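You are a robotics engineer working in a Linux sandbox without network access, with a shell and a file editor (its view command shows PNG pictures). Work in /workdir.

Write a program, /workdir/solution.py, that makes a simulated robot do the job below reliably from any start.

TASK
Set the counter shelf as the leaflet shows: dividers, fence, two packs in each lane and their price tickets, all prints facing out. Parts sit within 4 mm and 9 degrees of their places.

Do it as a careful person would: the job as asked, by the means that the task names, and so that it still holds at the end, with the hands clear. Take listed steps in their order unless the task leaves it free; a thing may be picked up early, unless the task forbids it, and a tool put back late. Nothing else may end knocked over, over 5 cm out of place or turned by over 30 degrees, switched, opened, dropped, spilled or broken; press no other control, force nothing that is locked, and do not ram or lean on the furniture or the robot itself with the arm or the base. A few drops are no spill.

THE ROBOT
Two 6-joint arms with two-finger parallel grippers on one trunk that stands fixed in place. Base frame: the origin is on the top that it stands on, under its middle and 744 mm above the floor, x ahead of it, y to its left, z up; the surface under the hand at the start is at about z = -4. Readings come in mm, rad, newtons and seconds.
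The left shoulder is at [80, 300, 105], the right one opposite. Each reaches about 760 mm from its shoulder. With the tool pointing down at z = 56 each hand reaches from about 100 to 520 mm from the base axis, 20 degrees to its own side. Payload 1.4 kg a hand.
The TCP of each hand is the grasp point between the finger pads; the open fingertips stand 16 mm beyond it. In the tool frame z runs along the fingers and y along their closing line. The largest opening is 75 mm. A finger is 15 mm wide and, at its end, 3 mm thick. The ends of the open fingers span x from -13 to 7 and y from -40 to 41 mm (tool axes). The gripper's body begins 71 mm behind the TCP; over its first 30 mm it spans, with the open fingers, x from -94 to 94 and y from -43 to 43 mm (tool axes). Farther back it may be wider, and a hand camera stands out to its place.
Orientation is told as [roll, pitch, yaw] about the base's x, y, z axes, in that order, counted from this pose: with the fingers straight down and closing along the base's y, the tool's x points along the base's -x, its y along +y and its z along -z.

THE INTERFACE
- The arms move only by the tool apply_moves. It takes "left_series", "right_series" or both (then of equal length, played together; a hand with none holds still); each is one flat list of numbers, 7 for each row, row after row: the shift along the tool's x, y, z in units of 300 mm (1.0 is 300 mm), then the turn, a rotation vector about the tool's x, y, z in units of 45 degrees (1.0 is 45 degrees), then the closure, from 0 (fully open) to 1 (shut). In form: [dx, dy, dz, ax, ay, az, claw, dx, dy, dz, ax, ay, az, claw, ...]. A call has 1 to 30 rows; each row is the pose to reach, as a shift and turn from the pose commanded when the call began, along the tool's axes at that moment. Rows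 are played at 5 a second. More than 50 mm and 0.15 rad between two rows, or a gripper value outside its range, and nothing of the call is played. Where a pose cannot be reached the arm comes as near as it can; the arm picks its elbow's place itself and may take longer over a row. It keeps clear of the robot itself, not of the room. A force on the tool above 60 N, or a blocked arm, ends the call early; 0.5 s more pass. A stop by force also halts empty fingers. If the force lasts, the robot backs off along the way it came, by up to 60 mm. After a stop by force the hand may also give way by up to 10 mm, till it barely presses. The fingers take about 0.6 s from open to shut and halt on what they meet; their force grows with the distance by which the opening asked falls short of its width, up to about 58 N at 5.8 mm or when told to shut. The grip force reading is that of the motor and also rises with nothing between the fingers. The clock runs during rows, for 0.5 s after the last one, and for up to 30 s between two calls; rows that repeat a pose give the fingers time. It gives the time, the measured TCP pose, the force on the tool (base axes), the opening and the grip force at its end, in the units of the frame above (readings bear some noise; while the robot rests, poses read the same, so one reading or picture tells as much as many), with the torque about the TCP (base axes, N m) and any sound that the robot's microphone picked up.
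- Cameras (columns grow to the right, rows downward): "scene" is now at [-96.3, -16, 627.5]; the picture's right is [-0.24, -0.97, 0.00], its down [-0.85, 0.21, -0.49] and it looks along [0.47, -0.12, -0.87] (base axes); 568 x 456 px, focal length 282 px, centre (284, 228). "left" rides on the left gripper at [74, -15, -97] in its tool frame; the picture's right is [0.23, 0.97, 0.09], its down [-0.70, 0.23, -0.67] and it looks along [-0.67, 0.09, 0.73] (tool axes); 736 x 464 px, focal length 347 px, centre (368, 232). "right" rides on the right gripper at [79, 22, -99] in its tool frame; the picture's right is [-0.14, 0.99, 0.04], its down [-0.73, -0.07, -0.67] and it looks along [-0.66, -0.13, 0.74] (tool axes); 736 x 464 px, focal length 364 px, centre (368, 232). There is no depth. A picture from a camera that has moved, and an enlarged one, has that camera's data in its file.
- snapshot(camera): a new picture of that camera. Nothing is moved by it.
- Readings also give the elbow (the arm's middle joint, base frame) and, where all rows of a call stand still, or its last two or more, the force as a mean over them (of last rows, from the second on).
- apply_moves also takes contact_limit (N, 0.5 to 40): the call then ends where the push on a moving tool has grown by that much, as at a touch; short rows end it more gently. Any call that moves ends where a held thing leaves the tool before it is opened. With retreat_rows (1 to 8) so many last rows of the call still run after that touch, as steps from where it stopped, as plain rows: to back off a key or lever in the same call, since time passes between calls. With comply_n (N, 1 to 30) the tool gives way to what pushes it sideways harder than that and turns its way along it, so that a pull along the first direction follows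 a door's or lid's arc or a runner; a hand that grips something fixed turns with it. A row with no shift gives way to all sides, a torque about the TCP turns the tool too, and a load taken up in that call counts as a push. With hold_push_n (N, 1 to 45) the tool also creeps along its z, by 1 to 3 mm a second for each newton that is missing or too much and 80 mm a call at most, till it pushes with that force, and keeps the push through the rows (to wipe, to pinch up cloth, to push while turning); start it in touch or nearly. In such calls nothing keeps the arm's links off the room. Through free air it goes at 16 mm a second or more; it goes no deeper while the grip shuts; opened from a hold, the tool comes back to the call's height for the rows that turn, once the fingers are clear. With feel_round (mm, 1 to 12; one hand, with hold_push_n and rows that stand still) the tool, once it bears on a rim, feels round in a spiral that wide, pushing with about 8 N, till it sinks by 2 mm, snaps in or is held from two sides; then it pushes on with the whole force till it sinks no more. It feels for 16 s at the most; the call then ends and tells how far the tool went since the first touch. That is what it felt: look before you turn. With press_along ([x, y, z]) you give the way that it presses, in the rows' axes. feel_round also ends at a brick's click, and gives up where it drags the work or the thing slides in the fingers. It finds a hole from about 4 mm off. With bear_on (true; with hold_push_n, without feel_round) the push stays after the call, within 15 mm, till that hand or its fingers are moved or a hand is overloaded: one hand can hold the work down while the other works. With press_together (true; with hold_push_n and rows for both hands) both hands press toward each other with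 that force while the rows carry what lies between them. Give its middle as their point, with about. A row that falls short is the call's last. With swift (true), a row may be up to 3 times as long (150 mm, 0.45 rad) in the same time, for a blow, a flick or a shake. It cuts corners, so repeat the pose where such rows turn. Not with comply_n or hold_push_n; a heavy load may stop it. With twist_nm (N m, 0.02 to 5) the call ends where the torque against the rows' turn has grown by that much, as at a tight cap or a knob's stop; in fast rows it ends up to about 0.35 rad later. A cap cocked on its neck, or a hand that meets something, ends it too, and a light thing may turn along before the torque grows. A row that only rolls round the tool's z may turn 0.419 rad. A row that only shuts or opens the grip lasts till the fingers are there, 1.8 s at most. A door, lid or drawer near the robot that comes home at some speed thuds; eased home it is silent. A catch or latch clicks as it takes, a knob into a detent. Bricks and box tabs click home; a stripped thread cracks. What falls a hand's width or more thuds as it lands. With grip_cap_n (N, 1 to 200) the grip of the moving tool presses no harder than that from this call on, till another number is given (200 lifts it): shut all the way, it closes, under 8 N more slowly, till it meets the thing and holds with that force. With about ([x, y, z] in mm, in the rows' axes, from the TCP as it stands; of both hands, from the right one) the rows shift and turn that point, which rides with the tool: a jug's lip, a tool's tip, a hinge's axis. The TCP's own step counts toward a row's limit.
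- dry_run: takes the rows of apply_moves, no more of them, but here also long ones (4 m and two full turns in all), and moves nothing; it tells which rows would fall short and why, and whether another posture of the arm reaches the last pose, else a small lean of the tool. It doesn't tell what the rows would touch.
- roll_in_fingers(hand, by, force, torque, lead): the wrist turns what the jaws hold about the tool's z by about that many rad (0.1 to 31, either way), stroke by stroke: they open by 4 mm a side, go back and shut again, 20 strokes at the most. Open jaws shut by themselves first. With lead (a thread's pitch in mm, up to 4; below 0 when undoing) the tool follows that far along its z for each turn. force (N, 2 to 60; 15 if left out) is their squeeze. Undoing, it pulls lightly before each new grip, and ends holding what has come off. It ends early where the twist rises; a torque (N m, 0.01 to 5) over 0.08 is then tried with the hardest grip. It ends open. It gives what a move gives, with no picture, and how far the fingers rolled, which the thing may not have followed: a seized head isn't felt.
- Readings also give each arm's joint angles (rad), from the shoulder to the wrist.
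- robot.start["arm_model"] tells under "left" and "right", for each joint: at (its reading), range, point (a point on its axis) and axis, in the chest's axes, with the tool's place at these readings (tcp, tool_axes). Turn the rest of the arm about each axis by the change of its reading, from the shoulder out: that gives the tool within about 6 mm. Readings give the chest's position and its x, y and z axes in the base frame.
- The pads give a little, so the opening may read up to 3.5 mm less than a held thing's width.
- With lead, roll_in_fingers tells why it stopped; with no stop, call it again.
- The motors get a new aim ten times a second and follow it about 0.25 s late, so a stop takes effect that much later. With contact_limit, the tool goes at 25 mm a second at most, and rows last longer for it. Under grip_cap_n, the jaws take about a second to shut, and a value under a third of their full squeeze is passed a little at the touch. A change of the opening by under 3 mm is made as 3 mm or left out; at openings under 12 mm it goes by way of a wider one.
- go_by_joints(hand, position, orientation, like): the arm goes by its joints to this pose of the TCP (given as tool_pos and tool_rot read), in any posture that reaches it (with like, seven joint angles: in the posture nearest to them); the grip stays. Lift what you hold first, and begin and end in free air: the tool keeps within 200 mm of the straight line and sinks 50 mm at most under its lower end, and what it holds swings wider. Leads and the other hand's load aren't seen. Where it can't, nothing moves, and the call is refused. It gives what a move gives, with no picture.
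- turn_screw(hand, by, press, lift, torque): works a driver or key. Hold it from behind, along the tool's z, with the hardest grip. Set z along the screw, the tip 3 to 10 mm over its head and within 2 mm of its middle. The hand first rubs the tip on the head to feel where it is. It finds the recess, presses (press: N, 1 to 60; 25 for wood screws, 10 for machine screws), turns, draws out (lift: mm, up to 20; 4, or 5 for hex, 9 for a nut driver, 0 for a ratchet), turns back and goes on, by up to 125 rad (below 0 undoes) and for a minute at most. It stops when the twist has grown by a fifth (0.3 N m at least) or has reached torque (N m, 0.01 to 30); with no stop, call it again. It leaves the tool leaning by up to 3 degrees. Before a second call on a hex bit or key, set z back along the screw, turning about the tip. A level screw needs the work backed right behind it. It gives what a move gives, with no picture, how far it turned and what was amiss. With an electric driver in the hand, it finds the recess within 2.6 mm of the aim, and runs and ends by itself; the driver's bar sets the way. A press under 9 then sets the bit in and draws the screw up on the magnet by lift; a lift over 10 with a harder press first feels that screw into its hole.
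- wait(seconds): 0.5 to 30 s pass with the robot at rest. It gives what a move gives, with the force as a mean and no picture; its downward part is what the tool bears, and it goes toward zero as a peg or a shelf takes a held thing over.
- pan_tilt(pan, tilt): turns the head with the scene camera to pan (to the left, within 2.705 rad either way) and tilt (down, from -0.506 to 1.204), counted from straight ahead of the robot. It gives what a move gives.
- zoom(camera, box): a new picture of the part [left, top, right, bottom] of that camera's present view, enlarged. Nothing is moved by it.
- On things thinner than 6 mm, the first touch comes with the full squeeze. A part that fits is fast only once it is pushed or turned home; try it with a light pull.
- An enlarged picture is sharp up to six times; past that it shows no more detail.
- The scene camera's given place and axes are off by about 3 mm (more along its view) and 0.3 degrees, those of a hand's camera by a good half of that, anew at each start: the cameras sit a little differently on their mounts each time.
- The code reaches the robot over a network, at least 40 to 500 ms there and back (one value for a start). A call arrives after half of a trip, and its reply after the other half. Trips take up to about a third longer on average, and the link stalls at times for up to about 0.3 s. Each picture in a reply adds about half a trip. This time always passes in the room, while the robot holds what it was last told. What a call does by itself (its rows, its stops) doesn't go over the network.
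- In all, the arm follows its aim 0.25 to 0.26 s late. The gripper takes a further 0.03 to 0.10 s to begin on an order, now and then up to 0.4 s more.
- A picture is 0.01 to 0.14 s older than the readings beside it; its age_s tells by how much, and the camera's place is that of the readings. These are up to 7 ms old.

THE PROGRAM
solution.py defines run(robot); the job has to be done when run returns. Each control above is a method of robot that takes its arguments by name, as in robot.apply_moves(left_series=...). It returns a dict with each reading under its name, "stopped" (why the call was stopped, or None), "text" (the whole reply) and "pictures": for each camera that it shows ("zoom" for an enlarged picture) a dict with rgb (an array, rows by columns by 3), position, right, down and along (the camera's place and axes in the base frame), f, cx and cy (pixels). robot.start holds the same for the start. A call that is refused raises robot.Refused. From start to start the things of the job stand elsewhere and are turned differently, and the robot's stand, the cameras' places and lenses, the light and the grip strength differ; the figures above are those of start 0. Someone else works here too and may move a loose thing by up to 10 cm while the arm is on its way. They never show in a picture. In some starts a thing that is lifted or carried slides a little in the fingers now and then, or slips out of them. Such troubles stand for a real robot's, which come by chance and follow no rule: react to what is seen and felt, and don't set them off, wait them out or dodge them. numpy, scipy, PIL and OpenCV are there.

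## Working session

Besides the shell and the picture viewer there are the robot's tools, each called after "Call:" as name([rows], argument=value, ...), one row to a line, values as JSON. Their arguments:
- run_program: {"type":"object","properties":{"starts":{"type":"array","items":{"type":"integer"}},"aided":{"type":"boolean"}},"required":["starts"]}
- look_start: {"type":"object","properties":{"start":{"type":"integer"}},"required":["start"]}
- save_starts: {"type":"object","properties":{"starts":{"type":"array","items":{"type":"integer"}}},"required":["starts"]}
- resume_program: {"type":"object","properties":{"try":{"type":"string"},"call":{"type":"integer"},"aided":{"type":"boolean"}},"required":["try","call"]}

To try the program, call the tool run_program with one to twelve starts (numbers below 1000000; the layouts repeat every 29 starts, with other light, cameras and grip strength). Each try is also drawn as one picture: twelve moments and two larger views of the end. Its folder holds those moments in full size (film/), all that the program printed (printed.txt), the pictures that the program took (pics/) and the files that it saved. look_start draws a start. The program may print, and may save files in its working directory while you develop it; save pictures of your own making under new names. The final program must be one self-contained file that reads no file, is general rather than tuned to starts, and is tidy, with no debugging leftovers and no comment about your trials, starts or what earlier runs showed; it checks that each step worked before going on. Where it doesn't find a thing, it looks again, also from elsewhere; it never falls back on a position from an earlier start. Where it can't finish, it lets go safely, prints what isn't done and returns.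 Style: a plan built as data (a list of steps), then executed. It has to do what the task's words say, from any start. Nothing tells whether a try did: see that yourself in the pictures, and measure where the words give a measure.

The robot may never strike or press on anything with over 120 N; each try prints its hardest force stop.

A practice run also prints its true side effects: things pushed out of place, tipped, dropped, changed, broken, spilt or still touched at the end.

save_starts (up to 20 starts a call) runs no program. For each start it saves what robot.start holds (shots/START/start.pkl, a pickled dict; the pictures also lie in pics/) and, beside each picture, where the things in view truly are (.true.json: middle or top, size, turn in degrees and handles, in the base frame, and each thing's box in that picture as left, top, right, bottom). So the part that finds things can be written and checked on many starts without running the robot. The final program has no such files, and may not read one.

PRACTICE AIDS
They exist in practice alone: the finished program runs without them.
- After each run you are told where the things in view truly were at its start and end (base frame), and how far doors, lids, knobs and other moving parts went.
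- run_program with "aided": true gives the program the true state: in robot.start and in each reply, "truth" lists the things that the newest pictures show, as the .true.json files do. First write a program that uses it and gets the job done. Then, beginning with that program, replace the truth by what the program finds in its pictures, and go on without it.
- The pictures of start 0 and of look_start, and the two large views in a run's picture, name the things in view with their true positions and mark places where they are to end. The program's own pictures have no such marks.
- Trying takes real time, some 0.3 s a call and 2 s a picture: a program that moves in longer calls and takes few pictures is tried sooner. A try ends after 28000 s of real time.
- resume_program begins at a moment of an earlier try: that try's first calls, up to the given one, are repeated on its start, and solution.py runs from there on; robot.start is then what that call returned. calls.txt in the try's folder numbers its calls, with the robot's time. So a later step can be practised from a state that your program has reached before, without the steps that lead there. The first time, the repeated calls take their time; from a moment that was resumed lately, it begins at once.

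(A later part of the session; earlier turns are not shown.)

```bash
cd /workdir && cat src/00_head.py src/10_kin.py src/20_shapes.py src/22_things.py src/24_body.py
```

```text
"""Set up the counter shelf as its leaflet shows: dividers, fence, packs and price tickets."""

import itertools
import math
from contextlib import suppress
from dataclasses import dataclass
from functools import cache, cached_property

import cv2
import numpy as np
from scipy import ndimage
from scipy.spatial.transform import Rotation


# ---------------------------------------------------------------------------
# Poses and arm kinematics
# ---------------------------------------------------------------------------
# A pose is a 4 x 4 matrix in mm. A posture is (azimuth, shoulder, elbow, wrist
# pitch, wrist yaw, roll), counted the same way for both arms.

HANDS = ("left", "right")
ARM_BASE = {"left": np.array([60.0, 300.0, 105.0]), "right": np.array([60.0, -300.0, 105.0])}
SHOULDER_OUT, UPPER_ARM, FOREARM, FOREARM_BEND, WRIST_LINK = 20.0, 264.03, 252.24, 0.2402, 74.0
WRIST_TO_TCP = np.array([44.0, 0.0, 166.3])
Q_LOW = np.array([-2.583, -1.536, 0.42, -1.536, -1.536, -2.059])
Q_HIGH = np.array([2.583, 2.059, 3.054, 1.536, 1.536, 2.059])
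# About how far the hand moves for one radian of each joint.
LEVERS = np.array([400.0, 400.0, 320.0, 240.0, 180.0, 120.0])
TOOL_DOWN = np.diag([-1.0, 1.0, -1.0])
UP = np.array([0.0, 0.0, 1.0])


def rot_x(a):
    c, s = math.cos(a), math.sin(a)
    return np.array([[1, 0, 0], [0, c, -s], [0, s, c]])


def rot_y(a):
    c, s = math.cos(a), math.sin(a)
    return np.array([[c, 0, s], [0, 1, 0], [-s, 0, c]])


def rot_z(a):
    c, s = math.cos(a), math.sin(a)
    return np.array([[c, -s, 0], [s, c, 0], [0, 0, 1]])


def rot_of(vector):
    return cv2.Rodrigues(np.asarray(vector, float))[0]


def vector_of(rotation):
    return Rotation.from_matrix(rotation).as_rotvec()


def pose(position=(0, 0, 0), rotation=np.eye(3)):
    out = np.eye(4)
    out[:3, :3], out[:3, 3] = rotation, position
    return out


def inverse(p):
    return pose(-p[:3, :3].T @ p[:3, 3], p[:3, :3].T)


def apply(p, points):
    return np.asarray(points, float) @ p[:3, :3].T + p[:3, 3]


def shifted(p, shift):
    return pose(p[:3, 3] + shift, p[:3, :3])


def between(a, b, share):
    turn = vector_of(a[:3, :3].T @ b[:3, :3])
    return pose(a[:3, 3] + share * (b[:3, 3] - a[:3, 3]), a[:3, :3] @ rot_of(share * turn))


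def gap(a, b):
    """Distance and angle between two poses."""
    return (float(np.linalg.norm(a[:3, 3] - b[:3, 3])),
            float(np.linalg.norm(vector_of(a[:3, :3].T @ b[:3, :3]))))


def wrap(angle):
    return (angle + math.pi) % (2 * math.pi) - math.pi


def unit(vector):
    return vector / np.maximum(np.linalg.norm(vector, axis=-1, keepdims=True), 1e-9)


def yaw_of(p):
    return math.atan2(p[1, 0], p[0, 0])


def chain(hand, q):
    """A point on each joint's axis, the axes, and the tool's pose."""
    plane = rot_z(q[0])
    out, side = plane[:, 0], plane[:, 1]

    def link(length, angle):
        return length * (out * math.sin(angle) + UP * math.cos(angle))

    pitch = q[1] + q[2] + q[3]
    shoulder = ARM_BASE[hand] + SHOULDER_OUT * out
    elbow = shoulder + link(UPPER_ARM, q[1])
    wrist = elbow + link(FOREARM, q[1] + q[2] - FOREARM_BEND)
    hub = wrist + link(WRIST_LINK, pitch)
    mount = plane @ rot_y(pitch - math.pi) @ rot_x(q[4])
    axes = mount @ rot_z(q[5]) @ TOOL_DOWN
    return (np.array([ARM_BASE[hand], shoulder, elbow, wrist, hub, hub]),
            np.array([UP, side, side, side, mount[:, 0], mount[:, 2]]),
            pose(hub + axes @ WRIST_TO_TCP, axes))


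def forward(hand, q):
    return chain(hand, q)[2]


def jacobian(hand, q):
    """Shift of the TCP and turn of the tool (base axes) for each joint."""
    points, axes, tool = chain(hand, q)
    return np.vstack([np.cross(axes, tool[:3, 3] - points).T, axes.T])


def posture(hand, tool, margin=0.0):
    """The posture that gives this tool pose, or None where a joint can't take it."""
    axes = tool[:3, :3]
    hub = tool[:3, 3] - axes @ WRIST_TO_TCP - ARM_BASE[hand]
    azimuth = math.atan2(hub[1], hub[0])
    local = rot_z(-azimuth) @ axes @ TOOL_DOWN
    wrist_yaw = -math.asin(max(-1.0, min(1.0, local[1, 2])))
    pitch = math.pi + math.atan2(local[0, 2], local[2, 2])
    roll = math.atan2(local[1, 0], local[1, 1])
    out = math.hypot(hub[0], hub[1]) - SHOULDER_OUT - WRIST_LINK * math.sin(pitch)
    up = hub[2] - WRIST_LINK * math.cos(pitch)
    cosine = (out * out + up * up - UPPER_ARM ** 2 - FOREARM ** 2) / (2 * UPPER_ARM * FOREARM)
    if abs(cosine) > 0.985:
        return None
    bend = math.acos(cosine)
    shoulder = math.atan2(out, up) - math.atan2(FOREARM * math.sin(bend), UPPER_ARM + FOREARM * cosine)
    elbow = bend + FOREARM_BEND
    q = np.array([azimuth, shoulder, elbow, wrap(pitch - shoulder - elbow), wrist_yaw, roll])
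    return q if np.all(q >= Q_LOW + margin) and np.all(q <= Q_HIGH - margin) else None


def way_length(postures):
    return float(np.linalg.norm(np.diff(postures, axis=0) * LEVERS, axis=1).sum())


def steps_between(hand, start, goal):
    """Postures on the way from start to goal, each within one row of the last."""
    count = math.ceil(np.abs(goal - start).max() / 0.13)
    while True:
        path = np.linspace(start, goal, count + 1)
        tools = [forward(hand, q) for q in path]
        over = max((max(np.divide(gap(a, b), (36, 0.13))) for a, b in zip(tools, tools[1:])), default=0)
        if over <= 1:
            return path[1:]
        count = math.ceil(count * over)


# ---------------------------------------------------------------------------
# Boxes and shapes
# ---------------------------------------------------------------------------

SIGNS = np.array([(a, b, c) for a in (-1, 1) for b in (-1, 1) for c in (-1, 1)], float)
# By how many pixels a picture may misplace one point of an edge, and an edge as a whole; by how many mm a shape may.
POINT_NOISE, EDGE_NOISE, SHAPE_NOISE = 0.55, 0.4, 0.3


class Boxes:
    """Oriented boxes: their centres, their axes (as columns) and their half sizes."""

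    def __init__(self, centres=(), axes=(), halves=()):
        self.centres, self.halves = np.reshape(centres, (-1, 3)), np.reshape(halves, (-1, 3))
        self.axes = np.reshape(axes, (-1, 3, 3))

    def __len__(self):
        return len(self.centres)

    def __getitem__(self, which):
        return Boxes(self.centres[which], self.axes[which], self.halves[which])

    def __add__(self, other):
        return joined([self, other])

    def placed(self, at, scale=1.0):
        """The boxes at a pose, or at each pose of a stack in turn."""
        at = np.reshape(at, (-1, 1, 4, 4))
        centres = (at[..., :3, :3] @ (self.centres * scale)[..., None])[..., 0] + at[..., :3, 3]
        return Boxes(centres, at[..., :3, :3] @ self.axes, np.tile(self.halves * scale, (len(at), 1)))

    def grown(self, by):
        return Boxes(self.centres, self.axes, self.halves + by)

    def corners(self):
        return self.centres[:, None] + np.einsum("nij,nkj->nki", self.axes, SIGNS * self.halves[:, None])

    def hide(self, eye, points):
        """Whether the line of sight from the eye to each point passes through each box."""
        start = np.einsum("ni,nij->jn", eye - self.centres, self.axes)
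        enter, leave = 0.0, 1.0
        for k in range(3):
            rate = 1 / ((points - eye) @ self.axes[:, :, k].T + 1e-9)
            middle, half = -start[k] * rate, self.halves[:, k] * np.abs(rate)
            enter, leave = np.maximum(enter, middle - half), np.minimum(leave, middle + half)
        return enter < leave

    def clearance(self, other, enough):
        """How far each box is from the nearest of the others, up to `enough`; below 0 it overlaps."""
        spans = [np.einsum("nij,nj->ni", np.abs(each.axes), each.halves) for each in (self, other)]
        near = True
        for k in range(3):
            near &= (np.abs(self.centres[:, k, None] - other.centres[:, k])
                     < spans[0][:, k, None] + spans[1][:, k] + enough)
        mine, theirs = np.nonzero(near)
        a, b = self.axes[mine].transpose(0, 2, 1), other.axes[theirs].transpose(0, 2, 1)
        ways = np.concatenate([a, b, unit(np.cross(a[:, :, None], b[:, None]).reshape(-1, 9, 3) + 1e-6)], axis=1)
        apart_by = (np.abs(ways @ (self.centres[mine] - other.centres[theirs])[..., None])
                    - np.abs(ways @ self.axes[mine]) @ self.halves[mine][..., None]
                    - np.abs(ways @ other.axes[theirs]) @ other.halves[theirs][..., None])
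        out = np.full(len(self), float(enough))
        np.minimum.at(out, mine, apart_by.max(axis=(1, 2), initial=-1e9))
        return out


def joined(sets):
    sets = [Boxes(), *sets]
    return Boxes(*(np.concatenate([getattr(each, name) for each in sets]) for name in ("centres", "axes", "halves")))


def boxes(*spans):
    """Boxes from their ranges in x, y and z."""
    spans = np.array(spans, float)
    return Boxes(spans.mean(axis=2), [np.eye(3)] * len(spans), np.ptp(spans, axis=2) / 2)


class Shape:
    """A body of boxes, and points along the edges that show in a picture.

    Each row has the point, the edge's direction, the direction in which the picture is brighter (zero if
    unknown), the normal of a face that must be in sight (or zero), the number of a box that does not hide it,
    whether that face is round and shows an edge only where it turns away, and the point's weight in a fit.
    """

    def __init__(self, body=Boxes(), rows=np.zeros((0, 15)), spacing=2.5, faint=False):
        self.body, self.rows, self.spacing, self.faint = body, rows, spacing, faint

    def edge(self, a, b, bright=(0, 0, 0), facing=(0, 0, 0), within=-1, contour=False):
        a, b = np.array(a, float), np.array(b, float)
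        count = min(max(2, round(np.linalg.norm(b - a) / self.spacing)), 48)
        shares = (np.arange(count)[:, None] + 0.5) / count
        rest = [*unit(b - a), *bright, *facing, within, contour, 1 / (POINT_NOISE ** 2 + count * EDGE_NOISE ** 2)]
        self.rows = np.vstack([self.rows, np.hstack([a + shares * (b - a), np.tile(rest, (count, 1))])])

    def lines(self, scale):
        """The points and directions of the sharp edges."""
        return self.rows[self.rows[:, 13] == 0, :6] * np.repeat([scale, 1], 3)

    def placed_rows(self, at, scale):
        rows = self.rows.copy()
        rows[:, :3] = apply(at, rows[:, :3] * scale)
        rows[:, 3:12] = (rows[:, 3:12].reshape(-1, 3) @ at[:3, :3].T).reshape(-1, 9)
        return rows

    def in_sight(self, view, at, scale=1.0, blockers=Boxes(), border=3):
        """The rows that this view shows, in the world's frame."""
        rows = self.placed_rows(at, scale)
        sight = unit(view.eye - rows[:, :3])
        along = np.einsum("ij,ij->i", sight, rows[:, 3:6])
        facing = np.einsum("ij,ij->i", unit(sight - along[:, None] * rows[:, 3:6]), rows[:, 9:12])
        turned = np.where(rows[:, 13], np.abs(facing) < 0.16, facing >= 0.15 * rows[:, 9:12].any(axis=1))
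        rows = rows[turned & (np.abs(along) < 0.97) & view.shows(rows[:, :3], border)]
        own = self.body.placed(at, scale).grown(-0.05).hide(view.eye, rows[:, :3])
        rows = rows[~(own & (rows[:, 12:13] != np.arange(len(self.body)))).any(axis=1)]
        return rows[view.sees(rows[:, :3], blockers, border)]


# ---------------------------------------------------------------------------
# The things of the job
# ---------------------------------------------------------------------------
# Sizes are in mm at scale 1. Seen from its front, a thing's x runs to the right, y away
# and z up. A part's origin is its middle; the shelf's and the leaflet's lie on the table.

COLOURS = ("red", "orange", "yellow", "blue")
PACK_HEIGHT = {"red": 78, "orange": 90, "yellow": 94, "blue": 86}
PLATE_SIZE = {"divider": (84, 4, 46), "fence": (270, 4, 34), "ticket": (46, 4, 34), "sign": (124.5, 3, 112)}
LANE_PITCH, SHELF_FLOOR, SEAT_LEVEL, SHELF_TOP, RACK_FLOOR, RACK_TOP = 68.0, 15.0, 16.0, 128.0, 6.0, 19.0
DIVIDER_Y, FENCE_Y, TICKET_Y, BACK_ROW_Y, FRONT_ROW_Y = 21.4, -28.6, -59.1, 43.5, 0.5
SLOT_DEPTH = {"divider": 12.0, "fence": 12.0, "ticket": 9.0}
FENCE_STRIPE = ((10.1, 1), (14.4, -1))
LEAFLET_LEAN, LEAFLET_FOOT = math.radians(30), 4.5
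# The turns in which a box rests on a face.
UPRIGHT, UPSIDE_DOWN = np.eye(3), np.diag([-1.0, 1.0, -1.0])
LYING = [turn(side * math.pi / 2).round() for turn in (rot_x, rot_y) for side in (-1, 1)]
RESTS = [UPRIGHT, *LYING, UPSIDE_DOWN]
HALF_TURN, HEADSTAND = pose(rotation=rot_z(math.pi)), pose(rotation=UPSIDE_DOWN)


def rest_of(at):
    return max(RESTS, key=lambda rest: rest[2] @ at[2, :3])


def lean_of(at):
    """The turn that would lay the uppermost face of a box in this pose level."""
    return np.cross(at[:3, :3] @ rest_of(at)[2], UP)


def shelf_shape():
    shape = Shape(boxes([(-142.8, 142.8), (-69, 69), (3, SHELF_FLOOR)],
                        [(-139.5, 139.5), (65, 68.7), (SHELF_FLOOR, SHELF_TOP)]), spacing=3.5)

    def slot(x, y, half, top):
        shape.body += boxes([(x - half - 4.2, x + half + 4.2), (y - 6.6, y + 6.6), (SHELF_FLOOR, top)])
        own = len(shape.body) - 1
        for out, z, bright, lean, within in ((4.2, top, -1, 0, -1), (1.75, top, 1, 0, own), (0, top - 3.2, 1, 1, own)):
            a, b = half + out, 2.4 + out
            for side in (-1, 1):
                shape.edge((x - a, y + side * b, z), (x + a, y + side * b, z), (0, side * bright, lean),
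                           (0, -0.8 * side * lean, 0.6 * lean), within)
                shape.edge((x + side * a, y - b, z), (x + side * a, y + b, z), (side * bright, 0, lean),
                           (-0.8 * side * lean, 0, 0.6 * lean), within)

    slot(0, FENCE_Y, 135.8, 28.1)
    for lane in range(4):
        slot((lane - 1.5) * LANE_PITCH, TICKET_Y, 23.6, 25.1)
    shape.edge((-142.8, -69, SHELF_FLOOR), (142.8, -69, SHELF_FLOOR), (0, 1, 0), (0, -1, 0))
    for y in (65, 68.7):
        for z in (104.4, SHELF_TOP):
            shape.edge((-139.5, y, z), (139.5, y, z))
    for side in (-1, 1):
        shape.edge((-142.8, side * 69, 3), (142.8, side * 69, 3))
        for z in (3, SHELF_FLOOR):
            shape.edge((side * 142.8, -69, z), (side * 142.8, 69, z))
        for y in (65, 68.7):
            shape.edge((side * 139.5, y, 75), (side * 139.5, y, SHELF_TOP))
        shape.body += boxes([(side * 134, side * 138), (-21.9, 65), (SHELF_FLOOR, 50)])
        shape.body += boxes([(-2, 2), (0, 84), (-25, 0)]).placed(pose((side * 136, -21.9, 50), rot_x(0.28)))
        for x, bright in ((134, side), (138, -side)):
            shape.edge((side * x, -21.9, 50), (side * x, 65, 75), (bright, 0, 0))
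            shape.edge((side * x, -21.9, 28), (side * x, -21.9, 50))
    for x in (-LANE_PITCH, 0, LANE_PITCH):
        shape.body += boxes([(x - 4.5, x + 4.5), (56, 65), (SHELF_FLOOR, 43)],
                            [(x - 4.5, x + 4.5), (-21, -11), (SHELF_FLOOR, 28)])
    return shape


def leaflet_shape():
    shape = Shape(boxes([(-210, 210), (0.5, 3), (0, 300)]), spacing=6.0)
    for x in (-210, 210):
        shape.edge((x, 0, 0), (x, 0, 300))
    for x in (-201, -100.5, 0, 100.5, 201):
        shape.edge((x, 0, 7), (x, 0, 269.5))
    for half, z in ((210, 0), (201, 138.5), (201, 269.5), (210, 300)):
        shape.edge((-half, 0, z), (half, 0, z))
    return shape


def box_shape(size, rounding=0.0):
    """A box; one whose upper corners are rounded is white, and its top is brighter than what lies beside it."""
    half = np.array(size) / 2 - 0.15
    shape = Shape(Boxes((0, 0, 0), np.eye(3), half), faint=rounding > 0)
    for corner in SIGNS * half:
        for k in np.flatnonzero((corner < 0) & (half > rounding * (corner[2] > 0))):
            way, end = np.eye(3)[k], corner * (1 - 2 * np.eye(3)[k])
            bright = (0, -np.sign(corner[1]) * (rounding > 0 and k == 0 and corner[2] > 0), 0)
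            shape.edge(corner + way * rounding * (corner[2] > 0), end - way * rounding * (end[2] > 0), bright)
    for corner in SIGNS[1::2] if rounding else ():
        normals = corner * [(math.cos(angle), 0, math.sin(angle)) for angle in np.radians((9, 27, 45, 63, 81))]
        arc = corner * (half - (rounding, 0, rounding)) + rounding * normals
        for a, b in zip(arc, arc[1:]):
            shape.edge(a, b, facing=(0, corner[1], 0), within=0)
        for point, normal in zip(arc, normals) if corner[1] < 0 else ():
            shape.edge(point, point * (1, -1, 1), facing=normal, within=0, contour=True)
    return shape


class Thing:
    """A thing and what is known of it."""

    def __init__(self, kind, colour=None, at=None, scale=1.0):
        self.kind, self.colour, self.at, self.scale = kind, colour, at, scale
        self.paint = colour or ("green" if kind in ("fence", "sign", "shelf") else "white")
        self.hue, self.failed_grips, self.not_at = None, [], []
        self.front, self.top = 0.0, math.inf  # how sure it is which side is its front, and which its top
        self.last = None  # where it was before it got lost
        self.seat = None  # its pose in the shelf's frame, once it is in there
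        self.give = np.zeros(3)  # how far it is pressed in along each axis
        self.likenesses = (np.eye(4), HALF_TURN) if kind in ("divider", "fence") else (np.eye(4),)
        if kind in ("shelf", "leaflet"):
            self.shape = shelf_shape() if kind == "shelf" else leaflet_shape()
        else:
            self.size = PLATE_SIZE.get(kind) or (52, 38, PACK_HEIGHT[colour])
            self.shape = box_shape(self.size, 8.5 * (kind == "divider"))
        if kind == "fence":
            for side, (z, bright) in itertools.product((-1, 1), FENCE_STRIPE):
                self.shape.edge((-134, 1.85 * side, z), (134, 1.85 * side, z), (0, 0, bright), (0, side, 0))

    def __str__(self):
        return f"{self.colour} {self.kind}" if self.colour in COLOURS else self.kind

    @property
    def half(self):
        return self.shape.body.halves[0] * self.scale

    def body(self, at=None):
        return self.shape.body.placed(self.at if at is None else at, self.scale)

    def ways_to_rest(self, at):
        """The poses that it may have there: in a slot, a plate is home, or rides on the rim with one end."""
        if self.seat is None or self.kind not in SLOT_DEPTH or rest_of(at) is not UPRIGHT:
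            return [at]
        home = pose((*at[:2, 3], TABLE + SEAT_LEVEL * self.scale + self.half[2]), rot_z(yaw_of(at)))
        rise = SLOT_DEPTH[self.kind] * self.scale / 2
        return [home, *(home @ pose(UP * rise, rot_y(end * rise / self.half[0])) for end in (-1, 1))]

    def press_in(self, axis, by):
        """Note that a carton has become so much narrower along this axis."""
        if self.kind == "pack":
            self.give = np.maximum(self.give + by * np.abs(axis).round(), 0)
            self.shape = box_shape(self.size - self.give / self.scale)


def bodies(things, but=()):
    return joined(thing.body() for thing in things if thing.at is not None and thing not in but)


# ---------------------------------------------------------------------------
# The robot's own body
# ---------------------------------------------------------------------------

FULL_OPENING = 75.0
# Slices of a finger from its tip on: range in z, back edge in x, thickness.
FINGER = (((9, 16), -10, 3), ((2, 9), -16, 4), ((-6, 2), -23, 5), ((-14, -6), -30, 6.5), ((-22, -14), -37, 10),
          ((-30, -22), -43, 14), ((-39, -30), -50, 18), ((-50, -39), -72, 23), ((-64, -50), -94, 24))
PALM = boxes([(-94, 8), (-43, 43), (-90, -64)])
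POLE = (boxes([(-46, 70), (-58, 58), (-20, 15)])
        + boxes([(-17, 17), (-17, 17), (0, 560)]).placed(pose((12, 0, 0), rot_y(-0.233))))


def gripper_body(opening, camera=None):
    """The gripper in the tool's frame; with the camera's place, also the camera on its stalk."""
    half = opening / 2
    spans = [[(back, 7), (side * half, side * (half + thick)), z] for z, back, thick in FINGER for side in (-1, 1)]
    spans += [[(-94, 8), (-43, 43), (-90, -70)], [(-94, 8), (-half - 24, half + 24), (-76, -64)],
              [(-75, -13), (-31, 31), (-200, -88)]]
    if camera is not None:
        spans += [[(c - 17, c + 17) for c in camera + (8, 0, -8)],
                  [(-13, camera[0]), (min(0, camera[1]) - 7, max(0, camera[1]) + 7), (camera[2] - 18, camera[2])]]
    return boxes(*spans)


def fingers_body(opening):
    return gripper_body(opening)[:2 * len(FINGER)]


def stand_body(hand):
    return boxes([(-40, 40), (-102, 102), (-125, -88)]).placed(pose(ARM_BASE[hand]))


def pillar_body(hand):
    """The stand with the round room that the shoulder turns in."""
    turns = [pose(ARM_BASE[hand], rot_z(k * math.pi / 4)) for k in range(4)]
    return stand_body(hand) + boxes([(-48, 48), (-20, 20), (-88, 35)]).placed(turns)


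# The boxes of the links, each in the frame of the joint that carries it.
LINKS = boxes([(-42, 42), (-42, 42), (-88, -35)], [(-30, 55), (-45, 45), (-45, 35)],
              [(-30, 30), (-30, 30), (30, 230)], [(-36, 36), (-42, 42), (228, 300)],
              [(-90, 0), (-42, 42), (-25, 90)], [(-88, -32), (-28, 28), (90, 215)], [(-93, -27), (-40, 40), (212, 278)],
              [(-122, -30), (-33, 33), (30, 107)])
LINK_JOINTS = [0, 0, 1, 1, 2, 2, 2, 3]


def arm_body(hand, postures):
    """The links of an arm, without the gripper, in each of these postures."""
    frames = []
    for q in np.reshape(postures, (-1, 6)):
        joints, plane = chain(hand, q)[0], rot_z(q[0])
        frames.append([pose(joints[k], plane @ rot_y(q[1:k + 1].sum())) for k in range(4)])
    frames = np.array(frames)[:, LINK_JOINTS]
    return Boxes((frames[..., :3, :3] @ LINKS.centres[..., None])[..., 0] + frames[..., :3, 3],
                 frames[..., :3, :3], np.tile(LINKS.halves, (len(frames), 1)))
```

```bash
cd /workdir && cat src/40_survey.py src/45_world.py
```

```text
# ---------------------------------------------------------------------------
# Telling things in a picture
# ---------------------------------------------------------------------------
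# The world's frame is the scene camera's, scaled so that the table lies at TABLE.
# Each arm finds out through its own camera how that frame lies to its joints.

TABLE = -4.0
CELL = 2.0
GRID = np.stack(np.meshgrid(np.arange(-160, 800, CELL), np.arange(-1040, 840, CELL), indexing="ij"), axis=-1)
# Lowest hue, highest hue and least saturation.
HUES = {"red": (-18, 15.5, 0.45), "orange": (15.5, 35.5, 0.5), "yellow": (35.5, 62, 0.5),
        "blue": (198, 236, 0.38), "green": (95, 175, 0.33)}
# Bands of a face (from and to, in half heights) that are printed on the front and plain on the back.
PRINTED_BANDS = {"pack": ((0.72, 0.86), (-0.07, 0.07)), "ticket": ((0.65, 0.8), (0.5, 0.65))}


def level(z, every=1):
    """The grid's points at this height."""
    return np.insert(GRID[::every, ::every], 2, z, axis=-1)


def has_colour(tint, colour, slack=0.0):
    if colour == "white":
        return (tint[1] < 0.22 + 0.015 * slack) & (tint[2] > 0.3)
    low, high, saturation = HUES[colour]
    return (tint[0] > low - slack) & (tint[0] < high + slack) & (tint[1] > saturation - 0.015 * slack) & (tint[2] > 0.1)


def paint(view, thing, at, blockers, slack=0.0):
    """How well (0 to 1) the view shows the part's colour at this pose, and the hue that it has there."""
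    low = {"pack": -0.85, "fence": -0.2}.get(thing.kind, 0.7)
    lattice = itertools.product(np.linspace(-0.88, 0.88, 12), (-0.8, 0, 0.8) if thing.kind == "pack" else (0,),
                                np.linspace(low, 0.95, 5))
    points = apply(at, np.array(list(lattice)) * thing.half)
    tint = view.tint(points[view.sees(points, blockers)])
    if thing.kind == "divider":
        return np.sum(has_colour(tint, thing.paint, slack)) / max(tint.shape[1], 12), 0.0
    hues = tint[0, has_colour(tint, thing.paint, slack + 4 * (thing.kind == "pack"))]
    return min(1.0, 2 * len(hues) / max(tint.shape[1], 12)), float(np.median(hues)) if len(hues) else 0.0


class Face:
    """The front or the back of a part, whichever is turned to a view."""

    def __init__(self, view, part, blockers):
        self.view, self.part, self.blockers = view, part, blockers.grown(1.0)
        self.eye = apply(inverse(part.at), view.eye)
        self.side = np.sign(self.eye[1])

    def band(self, low, high, rows):
        """The colours along some lines across the face, or None if they are not all in sight."""
        lines = [[(x, self.side, z) for x in np.linspace(-0.6, 0.6, 40)] for z in np.linspace(low, high, rows)]
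        points = apply(self.part.at, np.array(lines) * self.part.half)
        in_sight = abs(unit(self.eye)[1]) > 0.2 and self.view.sees(points.reshape(-1, 3), self.blockers).all()
        return self.view.sample(self.view.pixels(points)) if in_sight else None

    def ink(self, low, high):
        """From -1 for a plain band to 1 for a printed one."""
        rgb = self.band(low, high, 4)
        if rgb is None:
            return 0.0
        detail = np.std(rgb - ndimage.gaussian_filter1d(rgb, 4, axis=1)) / (rgb.mean() + 10)
        return np.clip(math.log(detail / 0.035 + 1e-3), -1, 1)

    def front_evidence(self):
        """Above 0 if the part's front is where its pose has it, below 0 if its back is there."""
        pixels_per_mm = self.view.f * abs(self.eye[1]) / (self.eye @ self.eye)
        return -self.side * min(pixels_per_mm, 2.0) * sum(self.ink(*band) for band in PRINTED_BANDS[self.part.kind])

    def top_evidence(self):
        """Above 0 if the part's top is where its pose has it.

        A pack's front has its lines of print above the middle, and its back has a label below it, as a ticket has.
        """
        halves = self.band(0.1, 0.62, 22), self.band(-0.62, -0.1, 22)
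        if any(half is None for half in halves):
            return 0.0
        if self.part.kind == "ticket":
            upper, lower = (half.min(axis=2).mean() + 10 for half in halves)
            return np.clip(2 * math.log(lower / upper), -1, 1)
        upper, lower = (half.mean(axis=1).std(axis=0).mean() + 1 for half in halves)
        return 1.5 * self.ink(-0.07, 0.07) * np.clip(math.log(upper / lower), -1, 1)


def shadow(body, z, eye=UP * 1e6):
    """The cells of the level z that the eye has in line with these boxes."""
    mask = np.zeros(GRID.shape[:2], np.uint8)
    for corners in body.corners():
        rays = corners - eye
        cells = (eye + rays * (z - eye[2]) / np.minimum(rays[:, 2:], -10.0))[:, :2] - GRID[0, 0]
        cv2.fillConvexPoly(mask, cv2.convexHull(np.rint(cells[:, ::-1] / CELL).astype(np.int32)), 1)
    return mask > 0


def sweep(view, rows, top, z, mask, count, period=math.pi):
    """The likeliest places and turns at height z of a body with these edge rows, its points `top` on the mask."""
    middle, size = top.mean(axis=0), np.ptp(top[:, :2], axis=0) / 2
    fill = np.ones((2 * int(size.min() / CELL / 2) + 3,) * 2)
    cells = np.argwhere(cv2.morphologyEx(mask.astype(np.uint8), cv2.MORPH_CLOSE, fill))
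    rows = rows[np.random.default_rng(0).permutation(len(rows))[:120]]
    padded = np.pad(mask, 80)
    places = (cells + 80) @ (padded.shape[1], 1)
    found = []
    for yaw in np.arange(0, period, 2.5 / size.max()):
        turn = rot_z(yaw)
        steps = np.rint(((top - middle) @ turn.T)[:, :2] / CELL).astype(int) @ (padded.shape[1], 1)
        cover = padded.ravel()[places[:, None] + steps].mean(axis=1)
        spots = np.insert(GRID[0, 0] + CELL * cells[cover > 0.55] - (turn @ middle)[:2], 2, z, axis=1)
        cover = cover[cover > 0.55]
        for some, kept in ((rows[:36], 150), (rows, 60)):
            points = spots[:, None] + some[:, :3] @ turn.T
            pixels = view.pixels(points)
            merit = cover * view.nearness(pixels, view.pixels(points + some[:, 3:6] @ turn.T) - pixels, 3.5).mean(axis=1)
            best = np.argsort(-merit)[:kept]
            spots, cover, merit = spots[best], cover[best], merit[best]
        found.append(np.column_stack([spots, np.full(len(spots), yaw), merit]))
    found = np.vstack(found)
    found = found[np.argsort(-found[:, 4])]
    phase = found[:, 3] * 2 * math.pi / period
    marks = np.column_stack([found[:, :2], 0.4 * size.max() * np.cos(phase), 0.4 * size.max() * np.sin(phase)])
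    return [pose(each[:3], rot_z(each[3])) for each in found[apart(marks, 10.0, count)]]


def header_guesses(view, shelf, scale):
    """Poses of the shelf that go with the green band of its header."""
    points = level(TABLE + (SHELF_TOP - 2) * scale)
    mask = ndimage.binary_dilation(has_colour(view.tint(points), "green") & view.shows(points))
    top = np.array([(x, 66.8, SHELF_TOP) for x in np.linspace(-135, 135, 16)]) * scale
    return sweep(view, shelf.shape.lines(scale), top, TABLE, mask, 3, 2 * math.pi)


def find_shelf(view, shelf):
    guesses = [(at, scale) for scale in (0.93, 0.97, 1.01, 1.05, 1.09) for at in header_guesses(view, shelf, scale)]
    loose = freedom((4, 4, 0), (0, 0, 0.02), 0.02)
    fit = max((Fit([view], shelf.shape, at, scale, loose).search(700, 2) for at, scale in guesses),
              key=lambda each: each.support, default=None)
    fit = fit and Fit([view], shelf.shape, fit.at, fit.scale, 0.4 * loose).search(700, 2)
    return fit if fit and fit.support > 0.6 else None


def find_leaflet(view, overview, shelf):
    """The leaflet behind the shelf, and the lanes' colours from left to right as its fourth picture has them."""
    leaflet, upright = Thing("leaflet"), rot_z(-math.pi / 2) @ rot_x(-LEAFLET_LEAN)
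    fits = []
    for x, y in itertools.product((130, 180, 230), range(-210, 211, 70)):
        rough = Fit([overview], leaflet.shape, pose(shelf.at[:3, 3] + (x, y, LEAFLET_FOOT), upright), 1.0,
                    freedom((25, 30, 0), (0, 0, 0.13), 0.04), blockers=shelf.body()).search(700, 2)
        fits.append(Fit([view], leaflet.shape, rough.at, rough.scale, freedom((5, 5, 0), (0, 0, 0.015), 0.015),
                        blockers=shelf.body()).search(700, 2))
    patches = np.array([[(x + a, 0, z + b) for a in range(-5, 6) for b in range(-4, 5)]
                        for x, z in ((127, 214), (145.5, 213), (164, 209), (183, 207))])
    for fit in sorted(fits, key=lambda each: (0.5 - each.support) * each.seen):
        hues, saturations, _ = np.median(view.tint(apply(fit.at, fit.scale * patches)), axis=2)
        if fit.support > 0.6 and saturations.min() > 0.15 and np.diff(np.sort(hues)).min() > 8:
            leaflet.at, leaflet.scale = fit.at, fit.scale
            return leaflet, [COLOURS[rank] for rank in np.argsort(np.argsort(hues))]
    return None, None


def find_walls(view, leaflet, blockers):
    """Walls along the table's far and right edges: the clearest long lines behind and beside the leaflet."""
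    best = (0.0,)
    for yaw in yaw_of(leaflet.at) + np.arange(-0.16, 0.161, 0.01):
        frame, merit, edges = pose(leaflet.at[:3, 3], rot_z(yaw)), 0.0, []
        for axis, across, along in ((0, np.arange(380, 800, 4), np.arange(-500, 100, 15)),
                                    (1, np.arange(60, 400, 4), np.arange(-600, 550, 15))):
            flat = np.stack(np.meshgrid(across, along, indexing="ij")[::1 - 2 * axis], axis=-1)
            points = apply(frame, np.insert(flat, 2, 0, axis=-1))
            seen = view.sees(points.reshape(-1, 3), blockers).reshape(flat.shape[:2])
            shade = np.log(view.sample(view.pixels(points)) + 10)
            steps = np.minimum(np.linalg.norm(shade[3:] - shade[:-3], axis=2), 0.2) * (seen[3:] & seen[:-3])
            merit += steps.mean(axis=1).max()
            edges.append(across[steps.mean(axis=1).argmax()] + 6)
        best = max(best, (merit, *edges, frame), key=lambda each: each[0])
    _, right, far, frame = best
    return boxes([(right, right + 500), (-2000, 2000), (-100, 1500)],
                 [(-2000, 2000), (far, far + 500), (-100, 1500)]).placed(frame)


def find_parts(view, thing, foot, known, region):
    """The merits, hues and poses of parts like this one that stand at the height `foot` in this region."""
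    half, blockers = thing.half, bodies(known)
    z = foot + 2 * half[2]
    points = level(z)
    tint = view.tint(points)
    rows = thing.shape.lines(thing.scale)
    if thing.kind == "divider":
        mask = (tint[1] < 0.2) & (tint[2] > 0.7) & (tint[2] > ndimage.uniform_filter(tint[2], 7) + 0.04)
    else:
        mask = has_colour(tint, thing.paint, 4 * (thing.kind == "pack"))
        mask &= tint[2] > 0.45 * (thing.kind == "ticket")
    mask &= view.shows(points) & region
    if thing.kind == "pack":
        taller = blockers[blockers.corners()[:, :, 2].max(axis=1) > z + 20]
        mask |= shadow(taller, z, view.eye) & ndimage.maximum_filter(ndimage.minimum_filter(mask, 3), 11)
    else:
        bulky = [other for other in known if other.kind not in ("divider", "fence", "ticket")]
        mask = ndimage.binary_dilation(mask)
        mask &= (thing.kind == "fence") | ~shadow(bodies(bulky).grown(2) + view.blockers, z, view.eye)
        rows = rows[rows[:, 2] > -0.2 * half[2]]
    top = np.array([(x, y, 0) for x in np.sin(np.linspace(-1.3, 1.3, 10)) for y in (-1, 1)]) * (half - 3).clip(0)
    loose, out = freedom((3, 3, 0.5), (0, 0, 2 / half[0])), []
    for at in sweep(view, rows, top, foot + half[2], mask & ~shadow(blockers.grown(3), z), 24):
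        fit = Fit([view], thing.shape, at, thing.scale, loose, blockers=blockers).refine((4, 3, 3))
        if fit.support * paint(view, thing, fit.at, blockers)[0] > 0.3:
            fit = max(fit, Fit([view], thing.shape, fit.at, thing.scale, 2 * loose, blockers=blockers).search(320, 2),
                      key=lambda each: each.support)
            share, hue = paint(view, thing, fit.at, blockers)
            out.append((fit.support * share * min(1.0, 0.55 + fit.seen / len(thing.shape.lines(1))), hue, fit.at))
    return out


# ---------------------------------------------------------------------------
# What is known of the table
# ---------------------------------------------------------------------------

# The least merit of a find, and between which distances from the shelf it is looked for.
SOUGHT = {"pack": (0.6, 0, 700), "sign": (0.25, 320, 800), "fence": (0.45, 0, 500), "divider": (0.55, 0, 480),
          "ticket": (0.55, 0, 500)}
CLUTTER_CELLS, CLUTTER_HEIGHT, RACK_LENGTH = 10, 45.0, 130.0


class World:
    def __init__(self):
        self.shelf, self.leaflet, self.sign, self.lanes = Thing("shelf"), Thing("leaflet"), Thing("sign"), None
        self.parts = [Thing("divider") for _ in range(3)] + [Thing("fence")]
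        self.parts += [Thing(kind, colour) for kind in ("pack", "pack", "ticket") for colour in COLOURS]
        self.walls = self.clutter = Boxes()
        self.bare, self.taken, self.racks = (np.zeros(GRID.shape[:2], bool) for _ in range(3))

    @property
    def known(self):
        return [thing for thing in (self.shelf, self.leaflet, self.sign, *self.parts) if thing.at is not None]

    @property
    def missing(self):
        return [part for part in self.parts if part.at is None]

    @property
    def loose(self):
        return [part for part in self.parts if part.at is not None and part.seat is None]

    @property
    def seated(self):
        return [part for part in self.parts if part.seat is not None]

    @property
    def loose_plates(self):
        return [part for part in self.loose if part.kind != "pack"]

    def scenery(self, things):
        """The edges of these things as one shape, with all known things to hide them."""
        rows, count = [], 0
        for thing in things:
            rows.append(thing.shape.placed_rows(thing.at, thing.scale))
            rows[-1][:, 12] += count * (rows[-1][:, 12] >= 0)
            count += len(thing.shape.body)
        return Shape(bodies(things) + bodies(self.known, things), np.vstack(rows))

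    def balance(self, view):
        """Set the view's white by the table."""
        points = level(TABLE, 10)[10:32, 25:80].reshape(-1, 3)
        view.balance(points[view.sees(points, bodies(self.parts))])
        return view

    def move_shelf(self, at):
        self.shelf.at = at
        for part in self.seated:
            part.at = at @ part.seat

    def seat_of(self, at):
        """This pose in the shelf's frame, or None if it lies outside the shelf."""
        seat = inverse(self.shelf.at) @ at
        return seat if np.all(np.abs(seat[:2, 3]) < self.shelf.half[:2]) else None

    def put(self, part, at):
        """Note where a part rests; with None, that it is in a hand or lost."""
        part.last, part.at, part.seat = part.at, at, None if at is None else self.seat_of(at)

    def lose(self, part):
        """Note that a part is not where it was thought to be."""
        part.not_at.append(part.at)
        self.put(part, None)

    def free_poses(self, part, rest, shunned):
        """Poses in which the part can rest so on bare table, each with the space that is left round it."""
        half = np.abs(rest) @ part.half
        free = ndimage.binary_closing(self.bare, iterations=2) & ~self.taken
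        free &= ~shadow(bodies(self.known, [part]) + self.clutter + shunned, TABLE)
        space = CELL * ndimage.distance_transform_edt(free)
        spots, out = GRID[::8, ::8][space[::8, ::8] > 10], []
        outline = np.array([(x, y, 0) for x in np.linspace(-1, 1, 9) for y in (-1, 1)]) * half
        for turn in map(rot_z, np.arange(12) * math.pi / 6):
            cells = (spots[:, None] + (outline @ turn.T)[:, :2] - GRID[0, 0]) / CELL
            left = ndimage.map_coordinates(space, cells.transpose(2, 0, 1), order=0).min(axis=1)
            good, left, chosen = spots[left > 10], left[left > 10], set()
            stretch = [np.abs(np.linalg.norm(good - base[:2], axis=1) - 300) for base in ARM_BASE.values()]
            for awkward in (*stretch, np.maximum(*stretch)):
                order = np.argsort(awkward / 100 + 25 / left)
                chosen.update(order[apart(good[order], 60, 8)])
            out += [(pose((*good[k], TABLE + half[2]), turn @ rest), left[k]) for k in chosen]
        return out

    def take_in_fixtures(self, view, overview):
        """Find the shelf, the leaflet and the walls, as far as they are not known."""
        if not self.lanes:
            fit = find_shelf(view, self.shelf)
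            if fit:
                self.move_shelf(fit.at)
                for thing in (self.shelf, *self.parts):
                    thing.scale = fit.scale
        if self.shelf.at is not None and not self.lanes:
            leaflet, self.lanes = find_leaflet(view, overview, self.shelf)
            if leaflet:
                self.leaflet = leaflet
                self.walls = find_walls(overview, leaflet, bodies(self.known))

    def take_in_parts(self, view):
        """Find in this view what is missing, and note which way the parts face and where the table is bare."""
        wanted, distance = self.missing, np.linalg.norm(GRID - self.shelf.at[:2, 3], axis=-1)
        for kind, (least, near, far) in SOUGHT.items():
            region = ~shadow(self.walls, TABLE) & (distance >= near) & (distance < far)
            self.seek(view, kind, least, region)
            fellows = [plate for plate in self.loose_plates if plate.kind == kind]
            self.seek(view, kind, least, shadow(bodies(fellows).grown(90), TABLE) if fellows else region)
        self.note_facing(view, wanted)
        self.note_table(view)

    def take_in_fallen(self, part, at):
        """Note a part that was found with any face up."""
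        if at[2, 2] < -0.7:
            at = at @ HEADSTAND
        if np.linalg.norm(lean_of(at)) < 0.08:
            at = pose(at[:3, 3], rot_of(lean_of(at)) @ at[:3, :3])
        self.put(part, at)
        self.taken &= self.racks | ~shadow(part.body().grown(30), TABLE)
        self.note_clutter()

    def seek(self, view, kind, least, region):
        wanted = [each for each in (self.sign, *self.parts) if each.kind == kind and each.at is None]
        foot = TABLE + RACK_FLOOR * self.shelf.scale * (kind != "pack")
        finds = [(*find, colour) for colour, thing in {each.colour: each for each in wanted}.items()
                 for find in find_parts(view, thing, foot, self.known, region)]
        for merit, hue, at, colour in sorted(finds, key=lambda find: -find[0]):
            thing = next((each for each in wanted if each.colour == colour and each.at is None), None)
            if thing and merit - 0.25 * self.doubts(thing, at) > least and self.could_be(thing, at, hue):
                for plate in self.loose_plates if kind == "pack" else ():
                    if plate.body().clearance(thing.body(at), 9)[0] < 1:
                        plate.at = plate.hue = None
                thing.at, thing.hue, thing.front = at, hue, 0.0

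    def doubts(self, thing, at):
        """How much speaks against a find: that it was wrong before, or that it isn't in the rack of its kind."""
        strays = any(plate.kind == thing.kind and gap(plate.at, at)[0] > RACK_LENGTH for plate in self.loose_plates)
        return strays + sum(gap(wrong, at)[0] < 10 for wrong in thing.not_at)

    def could_be(self, thing, at, hue):
        """Whether there is room for the thing here, and its hue goes with those of its kind."""
        for other in self.parts:
            if thing.colour and other.kind == thing.kind and other.hue is not None:
                order = np.sign(COLOURS.index(thing.colour) - COLOURS.index(other.colour))
                if order * (hue - other.hue) < 6 if order else abs(hue - other.hue) > 9:
                    return False
        others = bodies(self.known, self.loose_plates if thing.kind == "pack" else ())
        return thing.body(at).clearance(others + self.walls, 9)[0] > (4 if thing.kind == "divider" else -4)

    def note_facing(self, view, parts):
        for part in parts:
            if part.kind in PRINTED_BANDS and part.at is not None:
                blockers = bodies(self.known, [part])
                part.top += Face(view, part, blockers).top_evidence()
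                if part.top < 0:
                    self.put(part, part.at @ HEADSTAND)
                    part.top, part.front = -part.top, 0.0
                part.front += Face(view, part, blockers).front_evidence()
                if part.front < 0:
                    self.put(part, part.at @ HALF_TURN)
                    part.front = -part.front

    def note_table(self, view):
        points = level(TABLE + 10)
        hidden = shadow(bodies(self.known).grown(6) + view.blockers, TABLE + 10, view.eye)
        seen = view.shows(points) & ~hidden & ~shadow(self.walls.grown(25), TABLE) & (GRID[..., 0] > 40)
        seen &= np.linalg.norm(GRID - view.eye[:2], axis=-1) < 1.6 * view.eye[2]
        _, saturation, brightness = view.tint(points)
        self.taken |= seen & ndimage.binary_opening((saturation > 0.3) | (brightness < 0.3))
        self.bare |= seen & (saturation < 0.2) & (ndimage.morphological_gradient(brightness, 2) < 0.1)
        self.bare |= shadow(bodies(part for part in self.parts if part.kind == "pack").grown(8), TABLE)
        self.racks |= shadow(bodies(self.loose_plates).grown(60), TABLE)
        self.note_clutter()

    def note_clutter(self):
        """Stand boxes wherever something unknown is on the table."""
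        tiles = [mask.reshape(-1, CLUTTER_CELLS, mask.shape[1] // CLUTTER_CELLS, CLUTTER_CELLS).mean(axis=(1, 3))
                 for mask in (self.taken, self.racks)]
        side = CELL * CLUTTER_CELLS
        self.clutter = joined(boxes([(x, x + side), (y, y + side), (TABLE, TABLE + height)]) for (x, y), height in zip(
            GRID[::CLUTTER_CELLS, ::CLUTTER_CELLS][tiles[0] > 0.1],
            np.where(tiles[1] > 0, RACK_TOP * self.shelf.scale, CLUTTER_HEIGHT)[tiles[0] > 0.1]))
```

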